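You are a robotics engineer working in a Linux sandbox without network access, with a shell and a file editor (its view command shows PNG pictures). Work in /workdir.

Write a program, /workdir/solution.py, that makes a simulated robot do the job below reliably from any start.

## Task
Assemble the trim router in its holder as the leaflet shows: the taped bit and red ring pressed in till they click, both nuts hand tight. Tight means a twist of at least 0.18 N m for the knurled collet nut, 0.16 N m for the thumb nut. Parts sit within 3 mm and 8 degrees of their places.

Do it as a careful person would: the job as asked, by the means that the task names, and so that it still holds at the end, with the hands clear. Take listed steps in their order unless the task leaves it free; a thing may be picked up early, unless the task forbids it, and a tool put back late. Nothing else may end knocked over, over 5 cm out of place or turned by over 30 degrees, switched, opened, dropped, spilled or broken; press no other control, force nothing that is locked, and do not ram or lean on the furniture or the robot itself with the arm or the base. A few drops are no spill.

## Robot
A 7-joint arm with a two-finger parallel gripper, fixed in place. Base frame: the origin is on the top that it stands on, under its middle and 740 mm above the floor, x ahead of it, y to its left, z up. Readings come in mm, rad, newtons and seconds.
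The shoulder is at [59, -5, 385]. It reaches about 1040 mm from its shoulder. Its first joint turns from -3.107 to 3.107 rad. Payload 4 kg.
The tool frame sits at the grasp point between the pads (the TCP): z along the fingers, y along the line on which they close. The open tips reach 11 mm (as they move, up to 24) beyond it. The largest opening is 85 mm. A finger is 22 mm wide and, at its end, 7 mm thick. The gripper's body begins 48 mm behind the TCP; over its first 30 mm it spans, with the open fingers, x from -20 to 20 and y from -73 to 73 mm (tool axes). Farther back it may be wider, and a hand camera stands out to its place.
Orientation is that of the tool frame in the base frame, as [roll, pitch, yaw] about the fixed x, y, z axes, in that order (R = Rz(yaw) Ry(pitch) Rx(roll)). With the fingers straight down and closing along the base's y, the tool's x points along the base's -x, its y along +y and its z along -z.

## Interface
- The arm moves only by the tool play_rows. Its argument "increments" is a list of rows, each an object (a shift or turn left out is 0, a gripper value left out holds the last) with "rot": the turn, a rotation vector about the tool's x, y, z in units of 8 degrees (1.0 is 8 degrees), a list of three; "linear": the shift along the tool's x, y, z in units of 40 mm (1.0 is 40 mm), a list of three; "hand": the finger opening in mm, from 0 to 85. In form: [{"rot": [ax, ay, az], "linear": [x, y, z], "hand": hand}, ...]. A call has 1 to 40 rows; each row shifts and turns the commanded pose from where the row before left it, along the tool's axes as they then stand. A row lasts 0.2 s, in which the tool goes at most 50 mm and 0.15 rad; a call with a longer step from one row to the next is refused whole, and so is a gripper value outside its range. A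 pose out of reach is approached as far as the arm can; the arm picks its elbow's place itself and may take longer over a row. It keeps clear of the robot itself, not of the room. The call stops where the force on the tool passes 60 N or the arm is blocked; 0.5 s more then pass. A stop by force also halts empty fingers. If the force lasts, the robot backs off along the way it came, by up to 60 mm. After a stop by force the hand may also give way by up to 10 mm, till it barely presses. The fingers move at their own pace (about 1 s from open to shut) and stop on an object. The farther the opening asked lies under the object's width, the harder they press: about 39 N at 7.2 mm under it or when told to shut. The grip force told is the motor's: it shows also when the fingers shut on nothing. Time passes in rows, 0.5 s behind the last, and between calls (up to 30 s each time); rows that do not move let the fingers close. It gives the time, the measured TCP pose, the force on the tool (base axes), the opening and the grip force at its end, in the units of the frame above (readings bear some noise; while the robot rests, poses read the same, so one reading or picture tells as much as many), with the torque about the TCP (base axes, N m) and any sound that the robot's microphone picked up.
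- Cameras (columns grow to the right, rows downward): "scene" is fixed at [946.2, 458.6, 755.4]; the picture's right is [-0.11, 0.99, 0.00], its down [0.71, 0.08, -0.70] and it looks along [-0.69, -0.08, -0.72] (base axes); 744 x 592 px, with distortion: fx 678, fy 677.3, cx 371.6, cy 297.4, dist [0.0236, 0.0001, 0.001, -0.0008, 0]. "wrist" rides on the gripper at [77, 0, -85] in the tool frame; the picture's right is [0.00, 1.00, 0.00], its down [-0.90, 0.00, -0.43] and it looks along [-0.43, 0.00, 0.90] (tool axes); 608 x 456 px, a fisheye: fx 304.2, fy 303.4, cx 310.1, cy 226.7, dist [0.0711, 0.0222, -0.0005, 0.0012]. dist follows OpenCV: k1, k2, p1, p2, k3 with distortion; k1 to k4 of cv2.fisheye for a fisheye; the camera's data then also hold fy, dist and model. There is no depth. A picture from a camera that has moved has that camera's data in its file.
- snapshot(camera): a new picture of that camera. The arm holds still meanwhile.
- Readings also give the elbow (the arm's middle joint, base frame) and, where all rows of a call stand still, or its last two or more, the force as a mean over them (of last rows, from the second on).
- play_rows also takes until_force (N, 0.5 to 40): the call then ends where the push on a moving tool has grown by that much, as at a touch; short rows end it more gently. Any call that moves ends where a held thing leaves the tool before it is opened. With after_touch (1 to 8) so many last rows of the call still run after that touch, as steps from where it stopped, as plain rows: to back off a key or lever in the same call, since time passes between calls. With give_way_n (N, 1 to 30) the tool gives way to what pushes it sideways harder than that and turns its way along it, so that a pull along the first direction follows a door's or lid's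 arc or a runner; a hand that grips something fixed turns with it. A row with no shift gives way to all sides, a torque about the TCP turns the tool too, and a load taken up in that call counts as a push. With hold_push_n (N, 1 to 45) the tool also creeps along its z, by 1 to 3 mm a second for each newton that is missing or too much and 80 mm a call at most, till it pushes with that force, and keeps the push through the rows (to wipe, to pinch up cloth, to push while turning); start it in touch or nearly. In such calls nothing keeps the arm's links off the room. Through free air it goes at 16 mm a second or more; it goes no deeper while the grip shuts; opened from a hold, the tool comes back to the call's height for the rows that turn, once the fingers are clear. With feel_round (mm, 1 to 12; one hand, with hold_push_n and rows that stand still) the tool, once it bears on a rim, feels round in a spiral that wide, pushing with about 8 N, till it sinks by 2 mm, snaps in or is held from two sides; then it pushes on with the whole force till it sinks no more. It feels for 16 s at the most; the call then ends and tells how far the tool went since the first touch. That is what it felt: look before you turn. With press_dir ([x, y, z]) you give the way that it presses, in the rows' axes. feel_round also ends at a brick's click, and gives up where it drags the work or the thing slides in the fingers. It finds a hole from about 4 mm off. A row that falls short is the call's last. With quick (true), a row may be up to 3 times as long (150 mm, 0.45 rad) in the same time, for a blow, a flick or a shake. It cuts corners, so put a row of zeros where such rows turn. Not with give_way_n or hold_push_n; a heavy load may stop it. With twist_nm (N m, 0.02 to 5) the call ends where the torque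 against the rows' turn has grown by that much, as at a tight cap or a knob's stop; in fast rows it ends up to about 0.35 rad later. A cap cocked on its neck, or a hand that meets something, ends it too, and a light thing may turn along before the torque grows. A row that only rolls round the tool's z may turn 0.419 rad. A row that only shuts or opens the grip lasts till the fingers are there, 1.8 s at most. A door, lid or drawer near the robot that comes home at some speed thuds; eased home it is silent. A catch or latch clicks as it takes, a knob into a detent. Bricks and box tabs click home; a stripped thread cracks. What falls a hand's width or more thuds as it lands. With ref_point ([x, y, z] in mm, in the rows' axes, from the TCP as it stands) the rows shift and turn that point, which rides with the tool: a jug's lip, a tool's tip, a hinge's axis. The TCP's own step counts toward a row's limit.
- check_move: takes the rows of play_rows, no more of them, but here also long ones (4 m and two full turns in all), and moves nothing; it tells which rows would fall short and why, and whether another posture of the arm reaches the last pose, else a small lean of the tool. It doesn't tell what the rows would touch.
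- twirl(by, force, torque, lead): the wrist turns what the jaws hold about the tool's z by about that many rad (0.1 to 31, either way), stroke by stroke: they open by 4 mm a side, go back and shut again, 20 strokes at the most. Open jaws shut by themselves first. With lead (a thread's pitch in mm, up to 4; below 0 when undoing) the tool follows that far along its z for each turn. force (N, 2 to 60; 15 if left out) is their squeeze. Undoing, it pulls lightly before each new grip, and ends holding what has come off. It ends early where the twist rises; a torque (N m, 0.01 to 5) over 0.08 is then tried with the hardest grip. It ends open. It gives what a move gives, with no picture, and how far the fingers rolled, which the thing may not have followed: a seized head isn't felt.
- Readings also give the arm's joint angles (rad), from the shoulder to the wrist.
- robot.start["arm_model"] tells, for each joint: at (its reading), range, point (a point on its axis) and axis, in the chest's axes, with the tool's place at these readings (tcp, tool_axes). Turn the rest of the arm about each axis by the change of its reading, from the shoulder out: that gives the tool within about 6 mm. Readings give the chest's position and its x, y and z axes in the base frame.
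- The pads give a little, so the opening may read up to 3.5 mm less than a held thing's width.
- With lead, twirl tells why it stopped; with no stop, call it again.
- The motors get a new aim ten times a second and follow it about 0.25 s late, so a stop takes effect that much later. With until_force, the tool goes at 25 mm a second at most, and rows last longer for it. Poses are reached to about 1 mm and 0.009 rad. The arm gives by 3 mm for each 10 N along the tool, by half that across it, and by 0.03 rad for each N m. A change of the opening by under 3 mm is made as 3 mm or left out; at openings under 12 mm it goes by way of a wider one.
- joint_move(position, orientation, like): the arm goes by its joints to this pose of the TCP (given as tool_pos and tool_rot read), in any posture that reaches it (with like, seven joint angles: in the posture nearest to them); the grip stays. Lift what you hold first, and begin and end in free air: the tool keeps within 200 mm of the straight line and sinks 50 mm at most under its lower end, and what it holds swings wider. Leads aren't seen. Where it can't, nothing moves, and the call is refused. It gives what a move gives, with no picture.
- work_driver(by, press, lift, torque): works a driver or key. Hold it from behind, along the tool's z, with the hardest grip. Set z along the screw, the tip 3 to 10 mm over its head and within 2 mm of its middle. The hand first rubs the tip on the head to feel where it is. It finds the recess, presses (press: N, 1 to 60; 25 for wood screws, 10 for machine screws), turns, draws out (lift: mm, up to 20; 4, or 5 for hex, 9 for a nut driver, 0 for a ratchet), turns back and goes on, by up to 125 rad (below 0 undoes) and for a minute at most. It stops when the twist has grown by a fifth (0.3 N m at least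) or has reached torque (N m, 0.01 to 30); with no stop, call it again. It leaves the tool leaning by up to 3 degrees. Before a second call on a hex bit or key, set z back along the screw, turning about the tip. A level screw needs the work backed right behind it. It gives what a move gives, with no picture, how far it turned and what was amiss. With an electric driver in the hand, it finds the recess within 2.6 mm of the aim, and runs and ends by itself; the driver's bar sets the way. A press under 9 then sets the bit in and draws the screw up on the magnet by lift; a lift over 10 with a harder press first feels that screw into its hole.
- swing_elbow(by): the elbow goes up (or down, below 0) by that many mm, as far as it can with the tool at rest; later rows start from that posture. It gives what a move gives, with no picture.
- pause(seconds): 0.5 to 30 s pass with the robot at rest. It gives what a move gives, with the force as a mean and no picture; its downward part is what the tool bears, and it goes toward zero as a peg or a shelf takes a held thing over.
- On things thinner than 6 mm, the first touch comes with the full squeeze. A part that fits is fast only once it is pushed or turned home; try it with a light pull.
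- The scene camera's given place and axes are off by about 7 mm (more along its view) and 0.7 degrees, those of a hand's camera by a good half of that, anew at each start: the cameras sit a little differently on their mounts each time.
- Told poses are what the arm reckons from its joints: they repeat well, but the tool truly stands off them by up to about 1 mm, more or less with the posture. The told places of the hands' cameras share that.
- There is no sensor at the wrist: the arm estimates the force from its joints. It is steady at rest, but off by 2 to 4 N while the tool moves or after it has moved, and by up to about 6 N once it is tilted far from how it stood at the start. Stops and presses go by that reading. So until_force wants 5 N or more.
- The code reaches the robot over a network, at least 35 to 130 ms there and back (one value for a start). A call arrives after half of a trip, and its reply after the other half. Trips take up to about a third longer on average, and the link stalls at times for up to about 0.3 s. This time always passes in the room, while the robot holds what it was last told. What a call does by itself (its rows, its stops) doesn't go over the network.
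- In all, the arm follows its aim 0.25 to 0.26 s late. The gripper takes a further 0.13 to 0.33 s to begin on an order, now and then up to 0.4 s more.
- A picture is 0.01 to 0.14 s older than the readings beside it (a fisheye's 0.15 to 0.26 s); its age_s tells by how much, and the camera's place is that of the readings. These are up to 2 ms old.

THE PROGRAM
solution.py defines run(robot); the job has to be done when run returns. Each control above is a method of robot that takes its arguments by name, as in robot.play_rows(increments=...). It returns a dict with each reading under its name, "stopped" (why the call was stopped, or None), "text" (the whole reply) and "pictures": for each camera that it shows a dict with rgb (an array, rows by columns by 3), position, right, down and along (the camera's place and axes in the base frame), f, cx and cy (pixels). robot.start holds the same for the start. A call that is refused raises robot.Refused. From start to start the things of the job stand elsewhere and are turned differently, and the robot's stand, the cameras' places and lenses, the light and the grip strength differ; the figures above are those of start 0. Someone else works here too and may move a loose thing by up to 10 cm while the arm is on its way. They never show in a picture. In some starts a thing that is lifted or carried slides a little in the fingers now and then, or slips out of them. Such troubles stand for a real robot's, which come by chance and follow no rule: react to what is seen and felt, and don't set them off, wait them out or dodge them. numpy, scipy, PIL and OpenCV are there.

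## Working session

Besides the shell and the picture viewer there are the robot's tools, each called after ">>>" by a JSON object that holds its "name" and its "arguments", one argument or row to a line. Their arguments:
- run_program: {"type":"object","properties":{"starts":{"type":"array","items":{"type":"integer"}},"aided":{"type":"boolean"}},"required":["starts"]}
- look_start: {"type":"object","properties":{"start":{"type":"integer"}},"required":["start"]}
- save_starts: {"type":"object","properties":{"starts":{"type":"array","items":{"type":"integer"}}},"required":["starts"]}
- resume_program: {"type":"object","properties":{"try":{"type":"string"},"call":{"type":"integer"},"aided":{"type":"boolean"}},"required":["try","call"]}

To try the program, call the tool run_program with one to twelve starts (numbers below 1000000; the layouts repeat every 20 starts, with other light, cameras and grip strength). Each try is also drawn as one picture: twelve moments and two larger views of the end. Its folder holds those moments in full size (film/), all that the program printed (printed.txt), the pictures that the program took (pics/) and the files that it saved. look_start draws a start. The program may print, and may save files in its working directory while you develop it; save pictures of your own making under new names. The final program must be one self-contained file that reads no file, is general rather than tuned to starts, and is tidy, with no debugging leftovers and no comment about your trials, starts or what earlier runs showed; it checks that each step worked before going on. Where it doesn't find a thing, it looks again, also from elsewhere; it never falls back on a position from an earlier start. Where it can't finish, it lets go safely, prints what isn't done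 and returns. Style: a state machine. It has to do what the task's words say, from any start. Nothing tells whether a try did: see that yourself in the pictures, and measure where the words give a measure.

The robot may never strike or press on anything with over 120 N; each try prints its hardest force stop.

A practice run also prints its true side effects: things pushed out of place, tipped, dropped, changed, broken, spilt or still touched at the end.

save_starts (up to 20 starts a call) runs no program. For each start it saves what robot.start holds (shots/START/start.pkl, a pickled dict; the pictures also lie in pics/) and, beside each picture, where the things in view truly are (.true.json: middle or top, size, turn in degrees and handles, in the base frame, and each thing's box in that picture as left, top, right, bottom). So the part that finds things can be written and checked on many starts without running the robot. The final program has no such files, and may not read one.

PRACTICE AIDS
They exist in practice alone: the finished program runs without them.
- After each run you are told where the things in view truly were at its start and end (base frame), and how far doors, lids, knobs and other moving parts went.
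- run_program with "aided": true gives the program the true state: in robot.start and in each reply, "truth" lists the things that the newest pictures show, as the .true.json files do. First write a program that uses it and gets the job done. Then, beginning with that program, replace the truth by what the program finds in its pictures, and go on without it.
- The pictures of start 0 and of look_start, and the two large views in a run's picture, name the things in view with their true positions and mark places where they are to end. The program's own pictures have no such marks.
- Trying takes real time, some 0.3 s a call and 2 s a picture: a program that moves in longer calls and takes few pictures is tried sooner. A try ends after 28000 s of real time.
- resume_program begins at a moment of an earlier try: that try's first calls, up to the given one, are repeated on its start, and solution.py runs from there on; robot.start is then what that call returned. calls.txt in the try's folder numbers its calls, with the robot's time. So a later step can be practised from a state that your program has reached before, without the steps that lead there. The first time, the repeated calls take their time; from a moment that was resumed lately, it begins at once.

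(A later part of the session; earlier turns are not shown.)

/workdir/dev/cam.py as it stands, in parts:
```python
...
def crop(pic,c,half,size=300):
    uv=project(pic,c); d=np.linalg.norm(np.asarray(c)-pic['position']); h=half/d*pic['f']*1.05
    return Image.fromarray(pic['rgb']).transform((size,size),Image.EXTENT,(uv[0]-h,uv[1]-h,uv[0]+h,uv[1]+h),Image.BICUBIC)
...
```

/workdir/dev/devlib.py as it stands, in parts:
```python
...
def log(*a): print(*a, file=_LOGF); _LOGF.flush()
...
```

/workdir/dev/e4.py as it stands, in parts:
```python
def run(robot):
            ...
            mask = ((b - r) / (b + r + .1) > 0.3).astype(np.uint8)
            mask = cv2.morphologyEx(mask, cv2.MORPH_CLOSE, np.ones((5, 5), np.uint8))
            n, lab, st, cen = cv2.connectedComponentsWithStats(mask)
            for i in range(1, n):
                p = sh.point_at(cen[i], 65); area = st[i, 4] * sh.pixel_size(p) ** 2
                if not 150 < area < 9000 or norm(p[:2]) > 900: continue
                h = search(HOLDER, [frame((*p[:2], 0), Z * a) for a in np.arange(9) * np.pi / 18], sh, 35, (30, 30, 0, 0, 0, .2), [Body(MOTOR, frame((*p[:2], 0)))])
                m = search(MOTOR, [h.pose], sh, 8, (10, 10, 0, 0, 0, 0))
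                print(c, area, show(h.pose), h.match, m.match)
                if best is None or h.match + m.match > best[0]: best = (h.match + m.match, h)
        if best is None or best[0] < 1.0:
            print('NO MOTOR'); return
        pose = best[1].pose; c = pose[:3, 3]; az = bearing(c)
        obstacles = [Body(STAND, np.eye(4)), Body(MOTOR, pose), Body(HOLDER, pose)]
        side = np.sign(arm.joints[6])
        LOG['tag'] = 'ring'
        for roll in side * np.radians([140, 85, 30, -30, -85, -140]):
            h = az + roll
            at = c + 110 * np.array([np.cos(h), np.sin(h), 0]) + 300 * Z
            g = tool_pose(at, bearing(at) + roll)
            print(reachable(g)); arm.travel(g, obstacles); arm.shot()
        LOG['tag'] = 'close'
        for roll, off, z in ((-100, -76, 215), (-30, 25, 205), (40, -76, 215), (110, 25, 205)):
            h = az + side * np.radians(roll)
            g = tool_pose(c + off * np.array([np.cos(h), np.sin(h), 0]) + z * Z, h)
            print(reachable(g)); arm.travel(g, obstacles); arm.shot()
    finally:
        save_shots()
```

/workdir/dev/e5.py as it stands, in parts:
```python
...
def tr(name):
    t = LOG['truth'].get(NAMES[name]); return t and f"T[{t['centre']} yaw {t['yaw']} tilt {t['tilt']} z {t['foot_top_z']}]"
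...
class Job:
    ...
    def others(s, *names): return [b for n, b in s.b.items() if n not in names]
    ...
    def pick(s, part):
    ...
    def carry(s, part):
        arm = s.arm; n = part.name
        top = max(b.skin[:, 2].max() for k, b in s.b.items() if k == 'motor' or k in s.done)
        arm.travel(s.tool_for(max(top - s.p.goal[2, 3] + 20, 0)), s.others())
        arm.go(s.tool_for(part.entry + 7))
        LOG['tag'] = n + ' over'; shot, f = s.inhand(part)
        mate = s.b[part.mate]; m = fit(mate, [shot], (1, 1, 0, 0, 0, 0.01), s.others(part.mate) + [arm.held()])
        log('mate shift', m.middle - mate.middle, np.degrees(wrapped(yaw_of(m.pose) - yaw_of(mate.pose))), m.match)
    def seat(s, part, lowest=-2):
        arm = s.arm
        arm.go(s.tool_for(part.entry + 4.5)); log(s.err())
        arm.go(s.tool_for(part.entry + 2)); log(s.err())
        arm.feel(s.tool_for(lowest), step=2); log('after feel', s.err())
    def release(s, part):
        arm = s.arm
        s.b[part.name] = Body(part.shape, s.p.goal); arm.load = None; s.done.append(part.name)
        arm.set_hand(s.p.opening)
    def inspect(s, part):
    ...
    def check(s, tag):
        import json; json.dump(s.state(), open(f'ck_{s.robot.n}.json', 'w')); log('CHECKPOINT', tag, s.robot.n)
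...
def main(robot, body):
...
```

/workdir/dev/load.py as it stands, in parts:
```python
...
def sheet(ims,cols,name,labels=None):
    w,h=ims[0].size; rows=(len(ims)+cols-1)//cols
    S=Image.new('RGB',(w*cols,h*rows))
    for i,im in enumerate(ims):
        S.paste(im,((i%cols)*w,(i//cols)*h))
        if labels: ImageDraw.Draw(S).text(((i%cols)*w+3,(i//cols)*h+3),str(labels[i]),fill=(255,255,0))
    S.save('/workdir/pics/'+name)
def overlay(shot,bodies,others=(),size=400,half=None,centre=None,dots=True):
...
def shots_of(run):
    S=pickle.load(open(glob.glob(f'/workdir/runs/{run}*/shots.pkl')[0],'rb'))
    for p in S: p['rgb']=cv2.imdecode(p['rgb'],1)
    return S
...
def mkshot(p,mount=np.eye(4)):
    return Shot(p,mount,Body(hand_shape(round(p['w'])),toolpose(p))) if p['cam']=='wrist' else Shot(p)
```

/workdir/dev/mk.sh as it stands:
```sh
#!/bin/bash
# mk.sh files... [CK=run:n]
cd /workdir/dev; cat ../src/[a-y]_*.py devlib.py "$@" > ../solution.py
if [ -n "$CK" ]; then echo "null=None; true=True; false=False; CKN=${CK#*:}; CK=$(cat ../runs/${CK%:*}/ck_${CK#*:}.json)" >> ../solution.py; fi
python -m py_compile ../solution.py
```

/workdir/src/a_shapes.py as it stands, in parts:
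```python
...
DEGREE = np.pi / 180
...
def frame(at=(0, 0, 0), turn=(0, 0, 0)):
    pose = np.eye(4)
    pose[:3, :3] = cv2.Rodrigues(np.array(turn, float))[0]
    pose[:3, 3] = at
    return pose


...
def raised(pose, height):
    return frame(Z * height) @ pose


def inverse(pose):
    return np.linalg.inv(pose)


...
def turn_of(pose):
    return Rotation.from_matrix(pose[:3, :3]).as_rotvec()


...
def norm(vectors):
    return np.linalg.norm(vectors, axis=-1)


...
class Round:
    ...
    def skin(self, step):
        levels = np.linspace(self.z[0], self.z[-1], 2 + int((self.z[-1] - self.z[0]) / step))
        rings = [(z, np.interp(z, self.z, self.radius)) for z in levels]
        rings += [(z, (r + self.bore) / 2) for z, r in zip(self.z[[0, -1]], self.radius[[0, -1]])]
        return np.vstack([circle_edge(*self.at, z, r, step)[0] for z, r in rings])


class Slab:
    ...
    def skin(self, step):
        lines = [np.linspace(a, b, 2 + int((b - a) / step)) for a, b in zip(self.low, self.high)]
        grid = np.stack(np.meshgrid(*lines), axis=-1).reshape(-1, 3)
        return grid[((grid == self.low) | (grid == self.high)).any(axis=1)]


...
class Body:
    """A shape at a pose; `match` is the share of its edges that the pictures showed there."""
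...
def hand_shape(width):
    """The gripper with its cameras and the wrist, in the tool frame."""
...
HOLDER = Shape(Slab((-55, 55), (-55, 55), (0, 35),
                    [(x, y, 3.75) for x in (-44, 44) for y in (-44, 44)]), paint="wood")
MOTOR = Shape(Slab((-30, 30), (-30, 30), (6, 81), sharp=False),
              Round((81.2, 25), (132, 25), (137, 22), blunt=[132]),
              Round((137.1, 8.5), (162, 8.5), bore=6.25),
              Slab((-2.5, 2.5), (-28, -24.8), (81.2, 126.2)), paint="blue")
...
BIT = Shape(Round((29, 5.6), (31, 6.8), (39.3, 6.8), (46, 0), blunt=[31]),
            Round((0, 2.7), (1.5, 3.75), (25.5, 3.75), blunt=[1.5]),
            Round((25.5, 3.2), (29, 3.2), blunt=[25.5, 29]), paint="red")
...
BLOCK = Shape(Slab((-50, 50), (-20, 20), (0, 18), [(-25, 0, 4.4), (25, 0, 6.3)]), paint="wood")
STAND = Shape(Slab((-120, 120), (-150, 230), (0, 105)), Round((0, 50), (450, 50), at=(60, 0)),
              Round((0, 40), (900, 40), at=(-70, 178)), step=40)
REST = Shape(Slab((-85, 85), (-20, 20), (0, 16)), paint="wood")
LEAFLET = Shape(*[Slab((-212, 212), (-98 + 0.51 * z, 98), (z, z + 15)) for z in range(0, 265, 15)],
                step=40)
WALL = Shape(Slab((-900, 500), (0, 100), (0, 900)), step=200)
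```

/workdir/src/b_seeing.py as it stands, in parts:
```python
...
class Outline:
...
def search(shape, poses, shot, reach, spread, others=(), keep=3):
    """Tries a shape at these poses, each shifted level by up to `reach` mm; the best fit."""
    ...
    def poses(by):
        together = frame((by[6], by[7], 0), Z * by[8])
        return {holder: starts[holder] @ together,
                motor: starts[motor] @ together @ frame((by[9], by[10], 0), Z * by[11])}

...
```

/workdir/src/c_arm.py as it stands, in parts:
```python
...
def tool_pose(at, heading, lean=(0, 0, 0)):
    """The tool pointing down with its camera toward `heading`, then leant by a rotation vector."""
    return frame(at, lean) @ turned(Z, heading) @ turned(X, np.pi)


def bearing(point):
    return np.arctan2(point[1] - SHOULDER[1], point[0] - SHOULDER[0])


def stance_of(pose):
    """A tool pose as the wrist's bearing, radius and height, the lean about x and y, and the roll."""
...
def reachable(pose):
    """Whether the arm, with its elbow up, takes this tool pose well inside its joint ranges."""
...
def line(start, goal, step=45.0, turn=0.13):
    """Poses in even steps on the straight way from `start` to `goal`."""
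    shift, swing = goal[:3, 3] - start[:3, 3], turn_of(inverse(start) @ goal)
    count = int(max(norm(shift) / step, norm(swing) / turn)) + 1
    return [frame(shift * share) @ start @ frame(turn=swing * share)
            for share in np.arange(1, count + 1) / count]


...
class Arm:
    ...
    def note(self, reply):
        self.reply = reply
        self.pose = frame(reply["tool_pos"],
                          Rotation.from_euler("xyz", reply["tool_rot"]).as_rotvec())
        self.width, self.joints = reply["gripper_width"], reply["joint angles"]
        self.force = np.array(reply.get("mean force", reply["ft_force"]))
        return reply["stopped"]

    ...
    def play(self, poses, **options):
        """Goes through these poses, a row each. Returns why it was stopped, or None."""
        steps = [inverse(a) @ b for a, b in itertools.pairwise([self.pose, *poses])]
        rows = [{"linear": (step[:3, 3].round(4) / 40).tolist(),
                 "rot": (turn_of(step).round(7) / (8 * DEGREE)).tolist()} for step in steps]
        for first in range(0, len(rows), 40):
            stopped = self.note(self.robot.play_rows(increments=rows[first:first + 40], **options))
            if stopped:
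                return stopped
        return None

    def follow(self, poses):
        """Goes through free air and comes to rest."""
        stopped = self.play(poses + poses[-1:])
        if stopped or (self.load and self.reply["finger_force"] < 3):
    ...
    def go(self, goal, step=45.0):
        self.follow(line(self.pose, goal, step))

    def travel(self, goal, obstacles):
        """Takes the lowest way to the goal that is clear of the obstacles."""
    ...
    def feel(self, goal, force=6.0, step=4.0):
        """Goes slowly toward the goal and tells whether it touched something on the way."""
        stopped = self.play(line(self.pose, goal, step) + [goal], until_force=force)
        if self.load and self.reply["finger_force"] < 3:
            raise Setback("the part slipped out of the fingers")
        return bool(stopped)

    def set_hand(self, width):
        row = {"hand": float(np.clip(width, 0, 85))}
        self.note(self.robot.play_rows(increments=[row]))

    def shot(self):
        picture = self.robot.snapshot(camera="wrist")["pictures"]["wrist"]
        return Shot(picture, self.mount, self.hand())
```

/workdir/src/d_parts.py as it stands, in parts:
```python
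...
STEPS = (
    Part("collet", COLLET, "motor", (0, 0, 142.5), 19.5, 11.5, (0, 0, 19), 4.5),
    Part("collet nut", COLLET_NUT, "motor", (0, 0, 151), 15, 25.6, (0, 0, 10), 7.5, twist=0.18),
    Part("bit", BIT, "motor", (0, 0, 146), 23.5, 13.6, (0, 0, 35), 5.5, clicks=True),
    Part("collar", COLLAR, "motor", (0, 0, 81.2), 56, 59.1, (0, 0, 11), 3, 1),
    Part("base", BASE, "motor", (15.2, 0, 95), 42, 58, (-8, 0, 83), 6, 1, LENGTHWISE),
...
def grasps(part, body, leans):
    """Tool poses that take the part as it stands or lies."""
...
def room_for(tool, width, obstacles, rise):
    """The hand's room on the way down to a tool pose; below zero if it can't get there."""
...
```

```bash
cd /workdir; cat $(ls -d runs/*/ | tail -1)log.txt | cut -c1-260
```

```text
  #21 play_ {'n': 1, 'hand': 85.0} t=38 p=[60.9, -363.2, 204.8] F=[-1.4, 1.8, -0.4] M=[-0.03, -0.34, 0.06] w=85.1/0.1 q3567=0.4,-0.3,0.7,-1.6  
  #22 play_ {'n': 24} t=43 p=[148.8, -190.7, 117.5] F=[-0.3, -0.9, -0.7] M=[0.33, -0.03, 0.23] w=85.1/0.0 q3567=-0.1,0.1,0.4,-0.4  
  #23 snap 1 collet find
collet view1 [ 145.48 -233.48    0.01] yaw -139.00 tilt 0.00 0.851210636510137 T[[146.0, -233.0, 12.0] yaw -139.0 tilt 0 z [0.0, 23.0]]
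  #24 play_ {'n': 19} t=49 p=[145.5, -233.3, 69.4] F=[0.0, 1.3, 1.1] M=[-0.05, -0.07, 0.14] w=85.1/0.1 q3567=-0.1,-0.4,-0.1,-1.1  
  #25 snap 2 collet hover
collet view2 [ 145.33 -233.19   -0.1 ] yaw -139.00 tilt 0.00 0.7987525646852738
collet both [ 145.42 -233.28   -0.27] yaw -139.00 tilt 0.00 0.7988372328122221
  #26 play_ {'n': 1, 'hand': 25.5} t=51 p=[145.5, -233.3, 69.5] F=[0.1, 1.4, 1.2] M=[-0.06, -0.06, 0.14] w=25.7/0.1 q3567=-0.1,-0.4,-0.1,-1.1  
  #27 play_ {'n': 2} t=52 p=[145.5, -233.4, 52.4] F=[0.0, -0.4, -0.5] M=[0.16, -0.14, 0.16] w=25.7/0.0 q3567=-0.1,-0.4,-0.2,-1.1  
  #28 play_ {'until_force': 6.0, 'n': 4} t=53 p=[145.5, -233.3, 42.0] F=[-1.0, 0.1, 0.9] M=[0.02, -0.33, 0.16] w=25.7/0.0 q3567=-0.1,-0.3,-0.3,-1.1  
  #29 play_ {'until_force': 6.0, 'n': 2} t=54 p=[145.5, -233.3, 38.6] F=[-1.2, 1.5, 0.3] M=[-0.2, -0.26, 0.12] w=25.7/0.1 q3567=-0.1,-0.3,-0.2,-1.1  
at grasp err [-0.07 -0.05  0.33] [-0.21  0.12 -0.28]
  #30 play_ {'n': 1, 'hand': 2.5} t=55 p=[145.4, -233.2, 38.5] F=[-1.2, 1.6, 0.3] M=[-0.21, -0.27, 0.12] w=11.2/32.3 q3567=-0.1,-0.3,-0.2,-1.1  
  #31 play_ {'n': 3} t=57 p=[145.6, -233.3, 73.5] F=[-1.0, 0.6, -1.2] M=[0.04, -0.08, 0.04] w=11.2/32.3 q3567=-0.1,-0.4,-0.1,-1.1  
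  #32 snap 3 collet lifted
collet inhand shift [-0.36  0.43  0.07] [ 0.04 -1.56  0.  ] 0.88 pred [ 145.55 -233.25   46.38] T[[146.0, -233.0, 46.0] yaw -138.0 tilt 0 z [35.0, 58.0]]
  #33 play_ {'n': 18} t=61 p=[84.1, -369.5, 221.3] F=[-0.7, 0.0, 1.2] M=[0.17, -0.19, 0.12] w=11.2/32.8 q3567=0.1,-0.1,0.7,-0.0  
  #34 play_ {'n': 2} t=62 p=[85.0, -370.7, 207.2] F=[-2.6, 0.3, 1.5] M=[0.13, -0.35, 0.08] w=11.2/32.5 q3567=0.1,-0.1,0.7,-0.0  
  #35 snap 4 collet over
collet inhand shift [ 0.09 -0.1   0.08] [-0.08 -1.02 -0.01] 0.89 pred [  84.79 -370.72  180.08] T[[85.0, -370.0, 180.0] yaw -74.0 tilt 0 z [168.0, 191.0]]
mate shift [ 0.05 -0.12  0.  ] -0.08439166759593802 0.7914536997345621
CHECKPOINT over 35
  #36 play_ {'n': 2} t=63 p=[85.2, -370.3, 205.8] F=[-1.0, 0.9, 1.7] M=[0.03, -0.24, 0.01] w=11.2/32.3 q3567=0.1,-0.1,0.6,0.0  
[ 0.46 -0.32 24.53] rot [ 0.11 -0.27  0.09]
  #37 play_ {'n': 2} t=64 p=[84.0, -369.8, 202.7] F=[-1.0, -0.2, 0.4] M=[0.15, -0.17, -0.01] w=11.2/31.9 q3567=0.1,-0.1,0.6,-0.0  
[-1.05  0.33 21.43] rot [-0.28  0.07  0.08]
  #38 play_ {'until_force': 6.0, 'n': 11} t=67 p=[85.4, -370.2, 186.5] F=[-1.7, 0.6, 1.1] M=[-0.04, -0.25, 0.1] w=11.2/32.2 q3567=0.1,-0.1,0.6,0.0 stopped in row 11: the force on the tool changed by as much as was asked; the commanded pose now lies on the r 
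after feel [0.62 0.05 5.23] rot [0.15 0.14 0.03]
  #39 play_ {'n': 1, 'hand': 25.5} t=68 p=[85.5, -370.2, 186.4] F=[-1.4, 0.6, 0.6] M=[-0.05, -0.28, 0.09] w=25.7/0.1 q3567=0.1,-0.1,0.6,0.0  
  #40 play_ {'n': 2} t=69 p=[85.3, -370.7, 211.1] F=[0.0, 0.9, -0.6] M=[-0.04, -0.05, -0.03] w=25.7/0.0 q3567=0.1,-0.1,0.7,0.0  
  #41 play_ {'n': 1, 'hand': 85.0} t=71 p=[85.3, -370.7, 210.9] F=[0.1, 0.9, -0.6] M=[-0.03, -0.03, -0.02] w=85.1/0.0 q3567=0.1,-0.1,0.7,0.0  
  #42 play_ {'n': 18} t=75 p=[50.4, -371.9, 206.3] F=[-0.7, 0.7, 0.6] M=[0.06, -0.17, -0.11] w=85.1/0.1 q3567=0.5,-0.4,0.7,-1.1  
  #43 snap 5 collet inspect
  #44 play_ {'n': 9} t=78 p=[131.9, -354.0, 215.2] F=[0.3, 0.9, 0.4] M=[0.06, 0.02, 0.02] w=85.1/0.0 q3567=0.5,-0.3,0.7,-1.1  
  #45 snap 6 collet inspect
inspect motor shift [ 0.25 -0.2   0.  ] [  85.04 -370.35    0.  ] yaw -89.81 tilt 0.00 0.8 T[[85.0, -370.0, 84.0] yaw -90.0 tilt 0 z [6.0, 162.0]]
inspect collet shift [0.45 0.42 1.75] [  85.24 -369.73  144.25] yaw -75.14 tilt 1.03 0.83 T[[85.0, -370.0, 156.0] yaw -69.0 tilt 0 z [144.0, 167.0]]
CHECKPOINT collet 45
  #46 play_ {'n': 1, 'hand': 85.0} t=78 p=[131.9, -354.0, 215.2] F=[0.3, 0.9, 0.4] M=[0.06, 0.02, 0.02] w=85.1/0.0 q3567=0.5,-0.3,0.7,-1.1  
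  #47 play_ {'n': 12} t=82 p=[73.8, -247.5, 104.7] F=[-0.5, -0.2, 0.0] M=[0.23, -0.14, 0.15] w=85.1/0.0 q3567=0.2,-0.4,0.5,-0.5  
  #48 snap 7 collet nut find
collet nut view1 [  26.14 -264.67    0.1 ] yaw 70.00 tilt 0.00 0.8483961813961575 T[[26.0, -264.0, 9.0] yaw 70.0 tilt 0 z [0.0, 19.0]]
  #49 play_ {'n': 15} t=86 p=[25.7, -264.7, 63.6] F=[-2.4, 0.9, 0.7] M=[-0.02, -0.47, 0.05] w=85.1/0.1 q3567=-0.0,-0.0,-0.1,0.1  
  #50 snap 8 collet nut hover
collet nut view2 [  25.44 -264.52    0.04] yaw 70.00 tilt 0.00 0.7979284757288511
collet nut both [  25.95 -264.64    0.18] yaw 70.00 tilt 0.00 0.6711568718858199
  #51 play_ {'n': 1, 'hand': 39.6} t=88 p=[25.7, -264.7, 63.6] F=[-2.4, 0.9, 0.7] M=[-0.01, -0.46, 0.05] w=39.6/0.0 q3567=-0.0,-0.0,-0.1,0.1  
  #52 play_ {'n': 2} t=89 p=[26.0, -264.5, 46.2] F=[-0.1, 0.7, -0.1] M=[-0.14, 0.03, 0.14] w=39.6/0.1 q3567=-0.0,-0.0,-0.1,0.1  
  #53 play_ {'until_force': 6.0, 'n': 6} t=91 p=[25.9, -264.3, 29.4] F=[-0.6, 1.8, 0.1] M=[-0.37, -0.16, 0.11] w=39.6/0.3 q3567=-0.0,-0.0,-0.2,0.1  
  #54 play_ {'until_force': 6.0, 'n': 2} t=92 p=[25.9, -264.3, 27.1] F=[-0.8, 1.3, 0.9] M=[-0.25, -0.18, 0.12] w=39.6/0.1 q3567=-0.0,-0.0,-0.2,0.1  
at grasp err [-0.33  0.08 -0.19] [ 0.03 -0.   -0.  ]
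  #55 play_ {'n': 1, 'hand': 16.6} t=93 p=[26.1, -264.6, 27.1] F=[-1.7, 0.5, 0.8] M=[-0.09, -0.22, 0.07] w=24.8/43.6 q3567=0.0,-0.0,-0.2,0.1  
  #56 play_ {'n': 3} t=94 p=[26.5, -264.6, 62.1] F=[-1.1, 0.1, -0.5] M=[0.08, -0.18, 0.07] w=24.8/43.6 q3567=0.0,-0.0,-0.1,0.1  
  #57 snap 9 collet nut lifted
collet nut inhand shift [ 0.19  0.17 -0.  ] [ 0.04  0.23 -0.  ] 0.7 pred [  26.38 -264.64   44.33] T[[27.0, -264.0, 44.0] yaw 70.0 tilt 0 z [35.0, 54.0]]
  #58 play_ {'n': 13} t=98 p=[84.8, -369.4, 214.7] F=[-0.3, 1.0, 0.3] M=[-0.06, -0.14, 0.22] w=24.8/43.9 q3567=-0.0,0.0,0.7,-0.1  
  #59 play_ {'n': 2} t=99 p=[85.5, -370.5, 200.2] F=[-0.8, 0.7, 0.0] M=[-0.09, -0.29, 0.03] w=24.8/44.0 q3567=-0.0,0.0,0.6,-0.1  
  #60 snap 10 collet nut over
collet nut inhand shift [0.06 0.25 0.1 ] [ 0.05  0.15 -0.  ] 0.69 pred [  85.35 -370.57  182.43] T[[86.0, -370.0, 182.0] yaw 75.0 tilt 0 z [173.0, 192.0]]
mate shift [-0.44  0.08  0.  ] -0.04905606331535758 0.7644704371989415
CHECKPOINT over 60
  #61 play_ {'n': 2} t=100 p=[85.5, -370.6, 197.0] F=[-0.8, 0.4, -0.4] M=[-0.01, -0.28, 0.03] w=24.8/43.9 q3567=-0.0,0.0,0.6,-0.1  
[ 0.29 -0.33 19.08] rot [0.1  0.09 0.2 ]
  #62 play_ {'n': 2} t=101 p=[85.0, -370.6, 195.5] F=[-1.1, 0.9, 0.3] M=[-0.16, -0.24, -0.04] w=24.8/44.0 q3567=-0.0,0.0,0.6,-0.1  
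[-0.15 -0.22 17.58] rot [ 0.04 -0.17 -0.09]
  #63 play_ {'until_force': 6.0, 'n': 11} t=104 p=[85.0, -369.5, 182.2] F=[-1.0, 1.1, 1.1] M=[-0.04, -0.37, 0.13] w=24.8/43.3 q3567=-0.0,0.0,0.6,-0.1 stopped in row 9: the force on the tool changed by as much as was asked; the commanded pose now lies on the ro
after feel [-0.15  0.88  4.28] rot [ 0.04 -0.17 -0.2 ]
CHECKPOINT nut on 63
  #64 twirl {'by': 12, 'force': 15, 'torque': 0.28, 'lead': 1.5} t=153 p=[84.8, -370.8, 180.1] F=[0.2, 0.8, 0.2] M=[0.04, -0.07, -0.01] w=38.0/0.0 q3567=1.0,-0.8,0.8,-1.8  {'fingers rolled': 12.008, 'strokes': 5}
time: 153.2
tool_pos: [84.8, -370.8, 180.1]
tool_rot: [3.131, -0.012, 2.138]
ft_force: [0.2, 0.8, 0.2]
mean force: [0.13, 0.7, 0.2]
moment: [0.04, -0.07, -0.01]
gripper_width: 38.0
finger_force: 0.0
joint angles: [-0.831, 0.691, 0.998, 2.08, -0.803, 0.841, -1.824]
elbow: [237.1, -207.1, 705.9]
chest position: [0.3, 0.0, 384.8]
chest axes: [[1.0, 0.0, 0.0], [0.0, 1.0, 0.0], [0.0, 0.0, 1.0]]
fingers rolled: 12.008
strokes: 5
  #65 snap 11 collet nut over
T[[85.0, -370.0, 162.0] yaw 108.0 tilt 0 z [153.0, 171.0]]
  #66 twirl {'by': 12, 'force': 15, 'torque': 0.28, 'lead': 1.5} t=195 p=[84.6, -371.1, 179.1] F=[0.2, 1.1, 0.2] M=[0.05, -0.03, 0.07] w=38.0/0.0 q3567=1.0,-0.8,0.8,-1.5 the twist at the wrist rose to the torque asked for {'fingers rolled': 6.842, 'strokes': 4
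time: 195.2
tool_pos: [84.6, -371.1, 179.1]
tool_rot: [3.133, -0.01, 2.475]
ft_force: [0.2, 1.1, 0.2]
mean force: [0.11, 1.03, 0.24]
moment: [0.05, -0.03, 0.07]
gripper_width: 38.0
finger_force: 0.0
joint angles: [-0.852, 0.672, 0.953, 2.08, -0.771, 0.808, -1.525]
elbow: [229.1, -205.9, 710.8]
chest position: [0.3, 0.0, 384.8]
chest axes: [[1.0, 0.0, 0.0], [0.0, 1.0, 0.0], [0.0, 0.0, 1.0]]
fingers rolled: 6.842
strokes: 4
stopped: the twist at the wrist rose to the torque asked for
  #67 snap 12 collet nut over
T[[85.0, -370.0, 161.0] yaw 69.0 tilt 0 z [152.0, 170.0]]
  #68 play_ {'n': 1, 'hand': 39.6} t=196 p=[84.6, -371.1, 179.1] F=[0.2, 1.1, 0.2] M=[0.05, -0.03, 0.08] w=38.0/0.0 q3567=1.0,-0.8,0.8,-1.5  
  #69 play_ {'n': 2} t=197 p=[84.6, -370.9, 214.1] F=[-0.1, -0.5, 1.2] M=[0.1, -0.22, 0.18] w=38.0/0.1 q3567=1.0,-0.7,0.9,-1.6  
  #70 play_ {'n': 1, 'hand': 85.0} t=199 p=[84.6, -370.9, 214.0] F=[-0.1, -0.5, 1.1] M=[0.1, -0.22, 0.18] w=85.1/0.1 q3567=1.0,-0.7,0.9,-1.6  
  #71 swing {'by': 200} t=201 p=[84.4, -371.0, 214.0] F=[-1.2, 0.1, -0.4] M=[0.05, -0.36, 0.25] w=85.1/0.0 q3567=0.4,-0.3,0.7,-2.0  {'out of reach, approached as far as the arm can': 'row 1'}
  #72 play_ {'n': 12} t=204 p=[51.1, -372.7, 209.4] F=[-0.8, 1.9, 1.6] M=[-0.22, -0.27, 0.15] w=85.1/0.1 q3567=0.2,-0.2,0.7,-1.3  
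  #73 snap 13 collet nut inspect
  #74 play_ {'n': 9} t=206 p=[132.3, -354.5, 219.8] F=[-0.5, -0.8, 0.2] M=[0.1, -0.21, 0.14] w=85.1/0.0 q3567=0.1,-0.1,0.7,-1.4  
  #75 snap 14 collet nut inspect
inspect motor shift [-0.75  0.1   0.  ] [  84.3  -370.25    0.  ] yaw -90.26 tilt 0.00 0.8 T[[85.0, -370.0, 84.0] yaw -90.0 tilt 0 z [6.0, 162.0]]
inspect collet nut shift [-1.    0.11  1.2 ] [  84.04 -370.24  152.2 ] yaw 75.19 tilt 0.76 0.74 T[[85.0, -370.0, 161.0] yaw 69.0 tilt 0 z [152.0, 170.0]]
CHECKPOINT nut 75
```

```bash
cd /workdir; python - <<'E'
p='src/c_arm.py'; s=open(p).read()
s=s.replace('''                          Rotation.from_euler("xyz", reply["tool_rot"]).as_rotvec())
''','''                          Rotation.from_euler("xyz", reply["tool_rot"]).as_rotvec())
        self.aim = self.pose
''')
s=s.replace('''        """Goes through these poses, a row each. Returns why it was stopped, or None."""
        steps = [inverse(a) @ b for a, b in itertools.pairwise([self.pose, *poses])]''','''        """Goes through these poses, a row each. Returns why it was stopped, or None.

        Rows count from the commanded pose, round which the readings scatter; `aim` follows it.
        """
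        steps = [inverse(a) @ b for a, b in itertools.pairwise([self.aim, *poses])]''')
s=s.replace('''                return stopped
        return None
''','''                return stopped
        miss = inverse(poses[-1]) @ self.pose
        if norm(miss[:3, 3]) < 1.6 and norm(turn_of(miss)) < 0.015:
            self.aim = poses[-1] @ frame(0.3 * miss[:3, 3], 0.3 * turn_of(miss))
        return None
''')
s=s.replace('''        row = {"hand": float(np.clip(width, 0, 85))}
        self.note(self.robot.play_rows(increments=[row]))
''','''        aim, row = self.aim, {"hand": float(np.clip(width, 0, 85))}
        self.note(self.robot.play_rows(increments=[row]))
        self.aim = aim
''')
s=s.replace("line(self.pose, goal, step)","line(self.aim, goal, step)")
open(p,'w').write(s)
p='src/d_parts.py'; s=open(p).read()
s=s.replace("(0, 0, 142.5), 19.5","(0, 0, 144), 18").replace("(0, 0, 151), 15","(0, 0, 152), 15").replace("(0, 0, 146), 23.5","(0, 0, 146), 24.5")
open(p,'w').write(s)
E
cat > dev/x2.py <<'E'
def body(j):
    a=j.arm; r=j.robot
    def turn(n,by):
        for i in range(n):
            o=r.play_rows(increments=[{'rot':[0,0,by/(8*DEGREE)]},{},{}]); a.note(o)
    turn(3,-0.06); turn(3,0.06)
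    a.set_hand(16); turn(22,0.06); a.shot(); log(tr('collet nut'),tr('motor')); log(a.reply['text'])
    a.set_hand(40); a.shot(); log(tr('collet nut'),tr('motor'))
def run(robot): main(robot, body)
E
dev/mk.sh e5.py x2.py
```

```text
(no output)
```

>>> {"name": "resume_program", "arguments": {
  "try": "008_start8",
  "call": 67,
  "aided": true
}}

```text
start 8: the program ran to its end; ended at 233 s after 32 calls; force stops 0; side effects: none; picture: runs/009_start8/film.png
truly, at the start (base frame, mm): brass collet middle [146.0, -233.0, 12.0], turned -139.0 degrees; depth collar middle [-104.0, -355.0, 7.0], turned 100.0 degrees; trimmer base middle [203.0, -516.0, 59.0], turned 42.0 degrees; sole plate middle [-24.0, -585.0, 19.0], turned -91.0 degrees; edge fence middle [89.0, -661.0, 7.0], turned -141.0 degrees; knurled collet nut middle [26.0, -264.0, 9.0], turned 70.0 degrees; taped groove bit middle [50.0, -480.0, 6.0], turned -84.0 degrees; insert ring middle [-26.0, -675.0, 19.0], turned -91.0 degrees; thumb nut middle [108.0, -548.0, 8.0], turned 123.0 degrees; trimmer motor middle [85.0, -370.0, 84.0], turned -90.0 degrees; ribbed rest middle [-24.0, -615.0, 8.0], turned -91.0 degrees; leaflet middle [294.0, -184.0, 133.0], turned -93.0 degrees; shank block middle [-25.0, -180.0, 9.0], turned -90.0 degrees
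truly, at the end (base frame, mm): brass collet middle [85.0, -370.0, 156.0], turned -77.0 degrees; depth collar middle [-104.0, -355.0, 7.0], turned 100.0 degrees; trimmer base middle [203.0, -516.0, 59.0], turned 42.0 degrees; sole plate middle [-24.0, -585.0, 19.0], turned -91.0 degrees; edge fence middle [89.0, -661.0, 7.0], turned -141.0 degrees; knurled collet nut middle [85.0, -370.0, 161.0], turned 58.0 degrees; taped groove bit middle [50.0, -480.0, 6.0], turned -84.0 degrees; insert ring middle [-26.0, -675.0, 19.0], turned -91.0 degrees; thumb nut middle [108.0, -548.0, 8.0], turned 123.0 degrees; trimmer motor middle [85.0, -370.0, 84.0], turned -92.0 degrees; shank block middle [-25.0, -180.0, 9.0], turned -90.0 degrees; leaflet middle [294.0, -184.0, 133.0], turned -93.0 degrees; ribbed rest middle [-24.0, -615.0, 8.0], turned -91.0 degrees
```

```bash
cd /workdir; cat $(ls -d runs/*/ | tail -1)log.txt | cut -c1-200 | sed 's/play_ {.n.: 3} t=[0-9]* p=[^F]*//; s/q3567=[^ ]*//' | head -42;  tail -n 1 $(ls -d runs/*/ | tail -1)log.txt
```

```text
  #1 F=[-0.4, 0.4, 0.8] M=[0.09, -0.11, 0.16] w=38.0/0.0   
  #2 F=[-1.9, 1.0, 0.1] M=[0.07, -0.32, 0.21] w=38.0/0.0   
  #3 F=[-0.6, 0.9, 2.1] M=[0.1, -0.14, 0.17] w=38.0/0.1   
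  #4 F=[-0.3, 0.5, 0.1] M=[0.19, -0.11, 0.13] w=38.0/0.2   
  #5 F=[-0.7, 1.0, 0.0] M=[0.02, -0.17, 0.13] w=38.0/0.1   
  #6 F=[-0.9, 1.6, -0.7] M=[-0.08, -0.24, 0.15] w=38.0/0.0   
  #7 play_ {'n': 1, 'hand': 16.0} t=204 p=[84.9, -371.3, 178.6] F=[-1.2, 1.6, -0.7] M=[-0.08, -0.34, 0.15] w=24.8/35.6   
  #8 F=[-0.3, 1.3, 2.6] M=[0.16, -0.4, 0.35] w=24.8/35.9   
  #9 F=[-0.3, -0.5, 0.7] M=[0.15, -0.45, 0.4] w=25.1/36.6   
  #10 F=[0.6, -0.1, 1.6] M=[0.12, -0.3, 0.23] w=25.1/37.5   
  #11 F=[-0.5, -0.7, 0.4] M=[0.06, -0.13, 0.29] w=25.7/38.4   
  #12 F=[-3.1, 1.7, 1.4] M=[-0.08, -0.58, 0.17] w=25.7/38.0   
  #13 F=[-1.0, 1.1, 1.4] M=[0.01, -0.16, 0.23] w=25.7/38.3   
  #14 F=[-1.6, 0.3, 2.1] M=[0.08, -0.26, 0.05] w=25.7/37.6   
  #15 F=[-0.4, 0.4, 1.5] M=[-0.02, -0.05, 0.2] w=25.1/36.7   
  #16 F=[0.3, 0.0, 1.3] M=[-0.16, 0.17, 0.17] w=24.8/36.4   
  #17 F=[-1.4, -0.2, -0.2] M=[-0.11, -0.01, 0.16] w=24.8/35.6   
  #18 F=[-1.3, -0.1, 0.6] M=[-0.08, -0.11, 0.26] w=24.8/36.1   
  #19 F=[-0.5, -0.5, 1.4] M=[0.09, 0.08, 0.23] w=25.1/37.1   
  #20 F=[-1.2, -0.9, 0.1] M=[0.09, -0.07, 0.2] w=25.1/37.7   
  #21 F=[0.3, 1.7, -0.6] M=[-0.13, 0.04, 0.2] w=25.7/38.0   
  #22 F=[-0.7, 1.4, -0.7] M=[-0.14, -0.16, 0.22] w=25.7/38.2   
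  #23 F=[-1.0, -1.8, 0.7] M=[0.21, -0.08, 0.12] w=25.7/37.9   
  #24 F=[-0.7, 0.4, 0.8] M=[-0.02, -0.13, 0.11] w=25.1/38.8   
  #25 F=[-1.6, 0.4, 1.6] M=[-0.12, -0.22, -0.01] w=25.1/36.9   
  #26 F=[-2.0, 1.3, 3.5] M=[-0.09, -0.28, 0.19] w=24.8/36.1   
  #27 F=[-1.6, 0.1, 2.5] M=[-0.08, -0.2, 0.27] w=24.8/36.2   
  #28 F=[-2.6, 0.3, 1.1] M=[-0.08, -0.4, 0.36] w=25.1/36.5   
  #29 F=[-1.2, 0.6, 0.3] M=[-0.05, -0.18, 0.37] w=25.1/37.7   
  #30 snap 1 
T[[85.0, -370.0, 161.0] yaw 58.0 tilt 0 z [152.0, 170.0]] T[[85.0, -370.0, 84.0] yaw -92.0 tilt 0 z [6.0, 162.0]]
time: 230.8
tool_pos: [84.6, -370.8, 179.6]
tool_rot: [-3.138, -0.012, 1.161]
ft_force: [-1.2, 0.6, 0.3]
mean force: [-1.13, 0.92, 0.58]
moment: [-0.05, -0.18, 0.37]
gripper_width: 25.1
finger_force: 37.7
joint angles: [-0.712, 0.845, 1.257, 2.087, -0.983, 1.023, -2.62]
elbow: [294.9, -214.9, 659.8]
joints allow a turn about the tool's z of: [0.524, -6.283]
T[[85.0, -370.0, 161.0] yaw 58.0 tilt 0 z [152.0, 170.0]] T[[85.0, -370.0, 84.0] yaw -92.0 tilt 0 z [6.0, 162.0]]
```

```bash
cd /workdir; cat > dev/x2.py <<'E'
def body(j):
    a=j.arm; r=j.robot
    for t in (0.2,0.28,0.35,0.45,0.6,0.8,1.2):
        o=r.twirl(by=2,force=30,torque=t,lead=1.0); a.note(o); a.shot(); log(tr('collet nut'),tr('motor'))
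def run(robot): main(robot, body)
E
dev/mk.sh e5.py x2.py; cat > dev/lg.sh <<'E'
#!/bin/bash
cd /workdir; d=${1:+$(ls -d runs/$1*/ | head -1)}; d=${d:-$(ls -d runs/*/ | tail -1)}
sed "s/stopped in row \([0-9]*\): the force on the tool changed.*/TOUCH\1/; s/play_ //; s/'//g; s/until_force/uf/; s/, /,/g" ${d}log.txt | cut -c1-${W:-230}
E
chmod +x dev/lg.sh
```

```text
(no output)
```

>>> {"name": "resume_program", "arguments": {
  "try": "008_start8",
  "call": 67,
  "aided": true
}}

```text
start 8: the program ran to its end; ended at 322 s after 14 calls; force stops 0; side effects: none; picture: runs/010_start8/film.png
truly, at the start (base frame, mm): brass collet middle [146.0, -233.0, 12.0], turned -139.0 degrees; depth collar middle [-104.0, -355.0, 7.0], turned 100.0 degrees; trimmer base middle [203.0, -516.0, 59.0], turned 42.0 degrees; sole plate middle [-24.0, -585.0, 19.0], turned -91.0 degrees; edge fence middle [89.0, -661.0, 7.0], turned -141.0 degrees; knurled collet nut middle [26.0, -264.0, 9.0], turned 70.0 degrees; taped groove bit middle [50.0, -480.0, 6.0], turned -84.0 degrees; insert ring middle [-26.0, -675.0, 19.0], turned -91.0 degrees; thumb nut middle [108.0, -548.0, 8.0], turned 123.0 degrees; trimmer motor middle [85.0, -370.0, 84.0], turned -90.0 degrees; ribbed rest middle [-24.0, -615.0, 8.0], turned -91.0 degrees; leaflet middle [294.0, -184.0, 133.0], turned -93.0 degrees; shank block middle [-25.0, -180.0, 9.0], turned -90.0 degrees
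truly, at the end (base frame, mm): brass collet middle [85.0, -370.0, 156.0], turned -78.0 degrees; depth collar middle [-104.0, -355.0, 7.0], turned 100.0 degrees; trimmer base middle [203.0, -516.0, 59.0], turned 42.0 degrees; sole plate middle [-24.0, -585.0, 19.0], turned -91.0 degrees; edge fence middle [89.0, -661.0, 7.0], turned -141.0 degrees; knurled collet nut middle [85.0, -370.0, 161.0], turned 51.0 degrees; taped groove bit middle [50.0, -480.0, 6.0], turned -84.0 degrees; insert ring middle [-26.0, -675.0, 19.0], turned -91.0 degrees; thumb nut middle [108.0, -548.0, 8.0], turned 123.0 degrees; trimmer motor middle [85.0, -370.0, 84.0], turned -92.0 degrees; shank block middle [-25.0, -180.0, 9.0], turned -90.0 degrees; leaflet middle [294.0, -184.0, 133.0], turned -93.0 degrees; ribbed rest middle [-24.0, -615.0, 8.0], turned -91.0 degrees
```

```bash
cd /workdir; W=330 dev/lg.sh | grep -v snap
```

```text
  #1 twirl {by: 2,force: 30,torque: 0.2,lead: 1.0} t=208 p=[85.0,-371.0,178.8] F=[0.0,0.0,0.8] M=[0.08,0.01,0.04] w=38.0/0.0 q3567=1.0,-0.8,0.8,-1.6 the twist at the wrist rose to the torque asked for {fingers rolled: 0.035,strokes: 2}
T[[85.0,-370.0,161.0] yaw 63.0 tilt 0 z [152.0,170.0]] T[[85.0,-370.0,84.0] yaw -91.0 tilt 0 z [6.0,162.0]]
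  #3 twirl {by: 2,force: 30,torque: 0.28,lead: 1.0} t=221 p=[85.4,-371.4,178.4] F=[-0.4,-0.2,0.4] M=[0.08,-0.13,0.1] w=37.6/0.0 q3567=1.0,-0.8,0.8,-1.7 the twist at the wrist rose to the torque asked for {fingers rolled: 0.035,strokes: 2}
T[[85.0,-370.0,161.0] yaw 64.0 tilt 0 z [152.0,170.0]] T[[85.0,-370.0,84.0] yaw -89.0 tilt 0 z [6.0,162.0]]
  #5 twirl {by: 2,force: 30,torque: 0.35,lead: 1.0} t=235 p=[85.1,-372.0,178.4] F=[-0.4,1.4,1.1] M=[-0.09,-0.1,-0.04] w=38.0/0.0 q3567=1.1,-0.9,0.9,-2.1 the twist at the wrist rose to the torque asked for {fingers rolled: 0.192,strokes: 2}
T[[85.0,-370.0,161.0] yaw 61.0 tilt 0 z [152.0,170.0]] T[[85.0,-370.0,84.0] yaw -91.0 tilt 0 z [6.0,162.0]]
  #7 twirl {by: 2,force: 30,torque: 0.45,lead: 1.0} t=249 p=[84.8,-372.0,178.2] F=[-0.5,1.2,0.3] M=[-0.12,-0.11,0.14] w=38.0/0.0 q3567=1.2,-1.0,1.0,-2.5 the twist at the wrist rose to the torque asked for {fingers rolled: 0.454,strokes: 2}
T[[85.0,-370.0,161.0] yaw 60.0 tilt 0 z [152.0,170.0]] T[[85.0,-370.0,84.0] yaw -90.0 tilt 0 z [6.0,162.0]]
  #9 twirl {by: 2,force: 30,torque: 0.6,lead: 1.0} t=274 p=[84.6,-371.2,178.6] F=[-1.1,-0.5,0.4] M=[0.07,-0.25,-0.12] w=38.3/0.0 q3567=1.2,-1.0,1.0,-2.4  {fingers rolled: 2.007,strokes: 2}
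T[[85.0,-370.0,161.0] yaw 56.0 tilt 0 z [151.0,170.0]] T[[85.0,-370.0,84.0] yaw -92.0 tilt 0 z [6.0,162.0]]
  #11 twirl {by: 2,force: 30,torque: 0.8,lead: 1.0} t=299 p=[84.6,-371.3,178.8] F=[-0.7,0.0,1.2] M=[0.05,-0.09,-0.03] w=38.3/0.1 q3567=1.2,-0.9,0.9,-2.3  {fingers rolled: 2.007,strokes: 3}
T[[85.0,-370.0,161.0] yaw 53.0 tilt 0 z [151.0,170.0]] T[[85.0,-370.0,84.0] yaw -92.0 tilt 0 z [6.0,162.0]]
  #13 twirl {by: 2,force: 30,torque: 1.2,lead: 1.0} t=322 p=[84.7,-370.8,179.4] F=[-1.7,-0.5,0.7] M=[0.2,-0.35,0.15] w=38.0/0.0 q3567=1.1,-0.9,0.9,-2.2  {fingers rolled: 2.007,strokes: 3}
T[[85.0,-370.0,161.0] yaw 51.0 tilt 0 z [151.0,170.0]] T[[85.0,-370.0,84.0] yaw -92.0 tilt 0 z [6.0,162.0]]
```

```bash
cd /workdir; cat > dev/x3.py <<'E'
def body(j):
    a=j.arm; r=j.robot
    p = STEPS[2]; j.pick(p); j.carry(p); j.check('over'); j.seat(p, 5); j.check('in'); a.shot(); log(tr('bit'))
    j.release(p); a.shot(); log(tr('bit')); j.inspect(p); j.check('bit in')
    m=j.b['motor'].pose
    t=tool_pose((*m[:2,3],250),bearing(m[:3,3]))
    a.travel(t,j.others()); a.set_hand(0); 
    top=j.b['bit'].pose[2,3]+46
    a.go(raised(t,top+24.3+4-250)); a.feel(raised(t,top+24.3-15-250),step=1.5); j.check('touch')
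    for i in range(14):
        o=r.play_rows(increments=[{'linear':[0,0,1.5/40]},{}]); a.note(o)
        if a.force[2]>45: break
    a.shot(); log(tr('bit')); a.go(t); a.set_hand(85); a.shot(); log(tr('bit'))
def run(robot): main(robot, body)
E
CK=008_start8:75 dev/mk.sh e5.py x3.py
```

```text
(no output)
```

>>> {"name": "resume_program", "arguments": {
  "try": "008_start8",
  "call": 75,
  "aided": true
}}

```text
start 8: the program ran to its end; ended at 211 s after 3 calls; force stops 0; side effects: none; picture: runs/011_start8/film.png
truly, at the start (base frame, mm): brass collet middle [146.0, -233.0, 12.0], turned -139.0 degrees; depth collar middle [-104.0, -355.0, 7.0], turned 100.0 degrees; trimmer base middle [203.0, -516.0, 59.0], turned 42.0 degrees; sole plate middle [-24.0, -585.0, 19.0], turned -91.0 degrees; edge fence middle [89.0, -661.0, 7.0], turned -141.0 degrees; knurled collet nut middle [26.0, -264.0, 9.0], turned 70.0 degrees; taped groove bit middle [50.0, -480.0, 6.0], turned -84.0 degrees; insert ring middle [-26.0, -675.0, 19.0], turned -91.0 degrees; thumb nut middle [108.0, -548.0, 8.0], turned 123.0 degrees; trimmer motor middle [85.0, -370.0, 84.0], turned -90.0 degrees; ribbed rest middle [-24.0, -615.0, 8.0], turned -91.0 degrees; leaflet middle [294.0, -184.0, 133.0], turned -93.0 degrees; shank block middle [-25.0, -180.0, 9.0], turned -90.0 degrees
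truly, at the end (base frame, mm): depth collar middle [-104.0, -355.0, 7.0], turned 100.0 degrees; trimmer base middle [203.0, -516.0, 59.0], turned 42.0 degrees; sole plate middle [-24.0, -585.0, 19.0], turned -91.0 degrees; edge fence middle [89.0, -661.0, 7.0], turned -141.0 degrees; knurled collet nut middle [85.0, -370.0, 161.0], turned 69.0 degrees; taped groove bit middle [50.0, -480.0, 6.0], turned -84.0 degrees; insert ring middle [-26.0, -675.0, 19.0], turned -91.0 degrees; thumb nut middle [108.0, -548.0, 8.0], turned 123.0 degrees; trimmer motor middle [85.0, -370.0, 84.0], turned -90.0 degrees; ribbed rest middle [-24.0, -615.0, 8.0], turned -91.0 degrees; shank block middle [-25.0, -180.0, 9.0], turned -90.0 degrees; leaflet middle [294.0, -184.0, 133.0], turned -93.0 degrees
Traceback (most recent call last):
  File "solution.py", line 970, in main
    body(j)
    ~~~~^^^
  File "solution.py", line 975, in body
    p = STEPS[2]; j.pick(p); j.carry(p); j.check('over'); j.seat(p, 5); j.check('in'); a.shot(); log(tr('bit'))
                  ~~~~~~^^^
  File "solution.py", line 901, in pick
    p = s.p = s.plan(part)
              ~~~~~~^^^^^^
  File "solution.py", line 894, in plan
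    raise Setback('no plan')
<run_path>.Setback: no plan
```

```bash
cd /workdir; dev/lg.sh
```

```text
  #76 {n: 1,hand: 85.0} t=207 p=[132.3,-354.6,219.8] F=[-0.4,-0.8,0.2] M=[0.1,-0.2,0.14] w=85.1/0.1 q3567=0.1,-0.1,0.7,-1.4  
  #77 {n: 13} t=211 p=[110.8,-487.1,91.6] F=[-0.6,0.0,0.4] M=[0.1,-0.09,0.07] w=85.1/0.0 q3567=0.2,-0.3,0.6,-1.7  
  #78 snap 1 bit find
bit view1 [  49.22 -503.65    3.82] yaw 91.27 tilt 84.30 0.4513197340730719 T[[50.0,-480.0,6.0] yaw -84.0 tilt 84 z [-3.0,16.0]]
Traceback (most recent call last):
  File "solution.py",line 970,in main
    body(j)
    ~~~~^^^
  File "solution.py",line 975,in body
    p = STEPS[2]; j.pick(p); j.carry(p); j.check(over); j.seat(p,5); j.check(in); a.shot(); log(tr(bit))
                  ~~~~~~^^^
  File "solution.py",line 901,in pick
    p = s.p = s.plan(part)
              ~~~~~~^^^^^^
  File "solution.py",line 894,in plan
    raise Setback(no plan)
<run_path>.Setback: no plan
```

```bash
cd /workdir/dev; cat >> load.py <<'E'
def ck(run,n):
    d=json.load(open(glob.glob(f'/workdir/runs/{run}*/ck_{n}.json')[0]))
    shapes = dict([('block', BLOCK), ('rest', REST), ('leaflet', LEAFLET), ('wall', WALL), ('stand', STAND), ('motor', MOTOR), ('holder', HOLDER)] + [(p.name, p.shape) for p in STEPS])
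    return np.array(d['mount']),{k:Body(shapes[k],np.array(p)) for k,p in d['b'].items()}
E
cat > q4.py <<'E'
exec(open('load.py').read())
mount,B=ck('008',75)
part=STEPS[2]
for t in grasps(part,B['bit'],(45,-38)):
    print(np.degrees(stance_of(t)[5]).round(),reachable(t),(inverse(B['bit'].pose)@t)[2,2].round(2),{k:round(room_for(t,28,[b],60)) for k,b in B.items() if 0.5<abs(room_for(t,28,[b],60)+1)<25 and k!='bit'},Body(hand_shape(28),t).skin[:,2].min())
S=shots_of('011'); sh=mkshot(S[-1],mount)
b=search(BIT,[B['bit'].pose],sh,8,(4,4,.5,0,0,.1))
sheet([overlay(sh,[b]),overlay(sh,[b],dots=False),Image.fromarray(S[-1]['rgb']).resize((533,400)).crop((66,0,466,400))],3,'tmp.png')
E
python q4.py
```

```text
-179.0 False 0.63 {} 1.6363086689161257
4.0 True -0.77 {'holder': -2, 'collet': -13, 'collet nut': -21} 1.6363086689161257
-177.0 False -0.69 {} 1.6862291412632295
1.0 True 0.53 {'holder': 22, 'rest': 21, 'base': 22, 'sole plate': 21, 'fence': 11} 1.6862291412632295
```

View /workdir/pics/tmp.png

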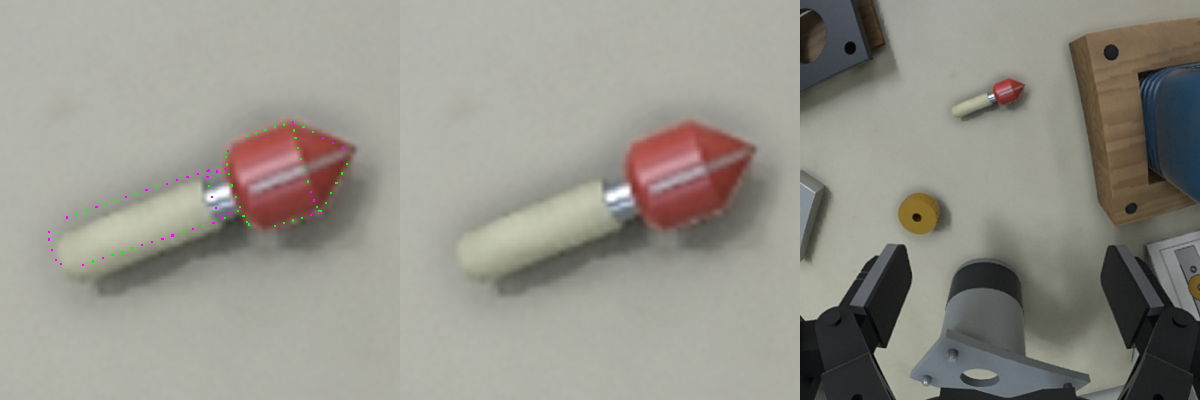

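```bash
cd /workdir; sed -i 's/print(c, area/log(c, area/; s/print(reachable(g)); //' dev/e4.py; sed -i "s/        side = np.sign(arm.joints\[6\])/        side = np.sign(arm.joints[6])/" dev/e4.py; dev/mk.sh e4.py
```

```text
(no output)
```

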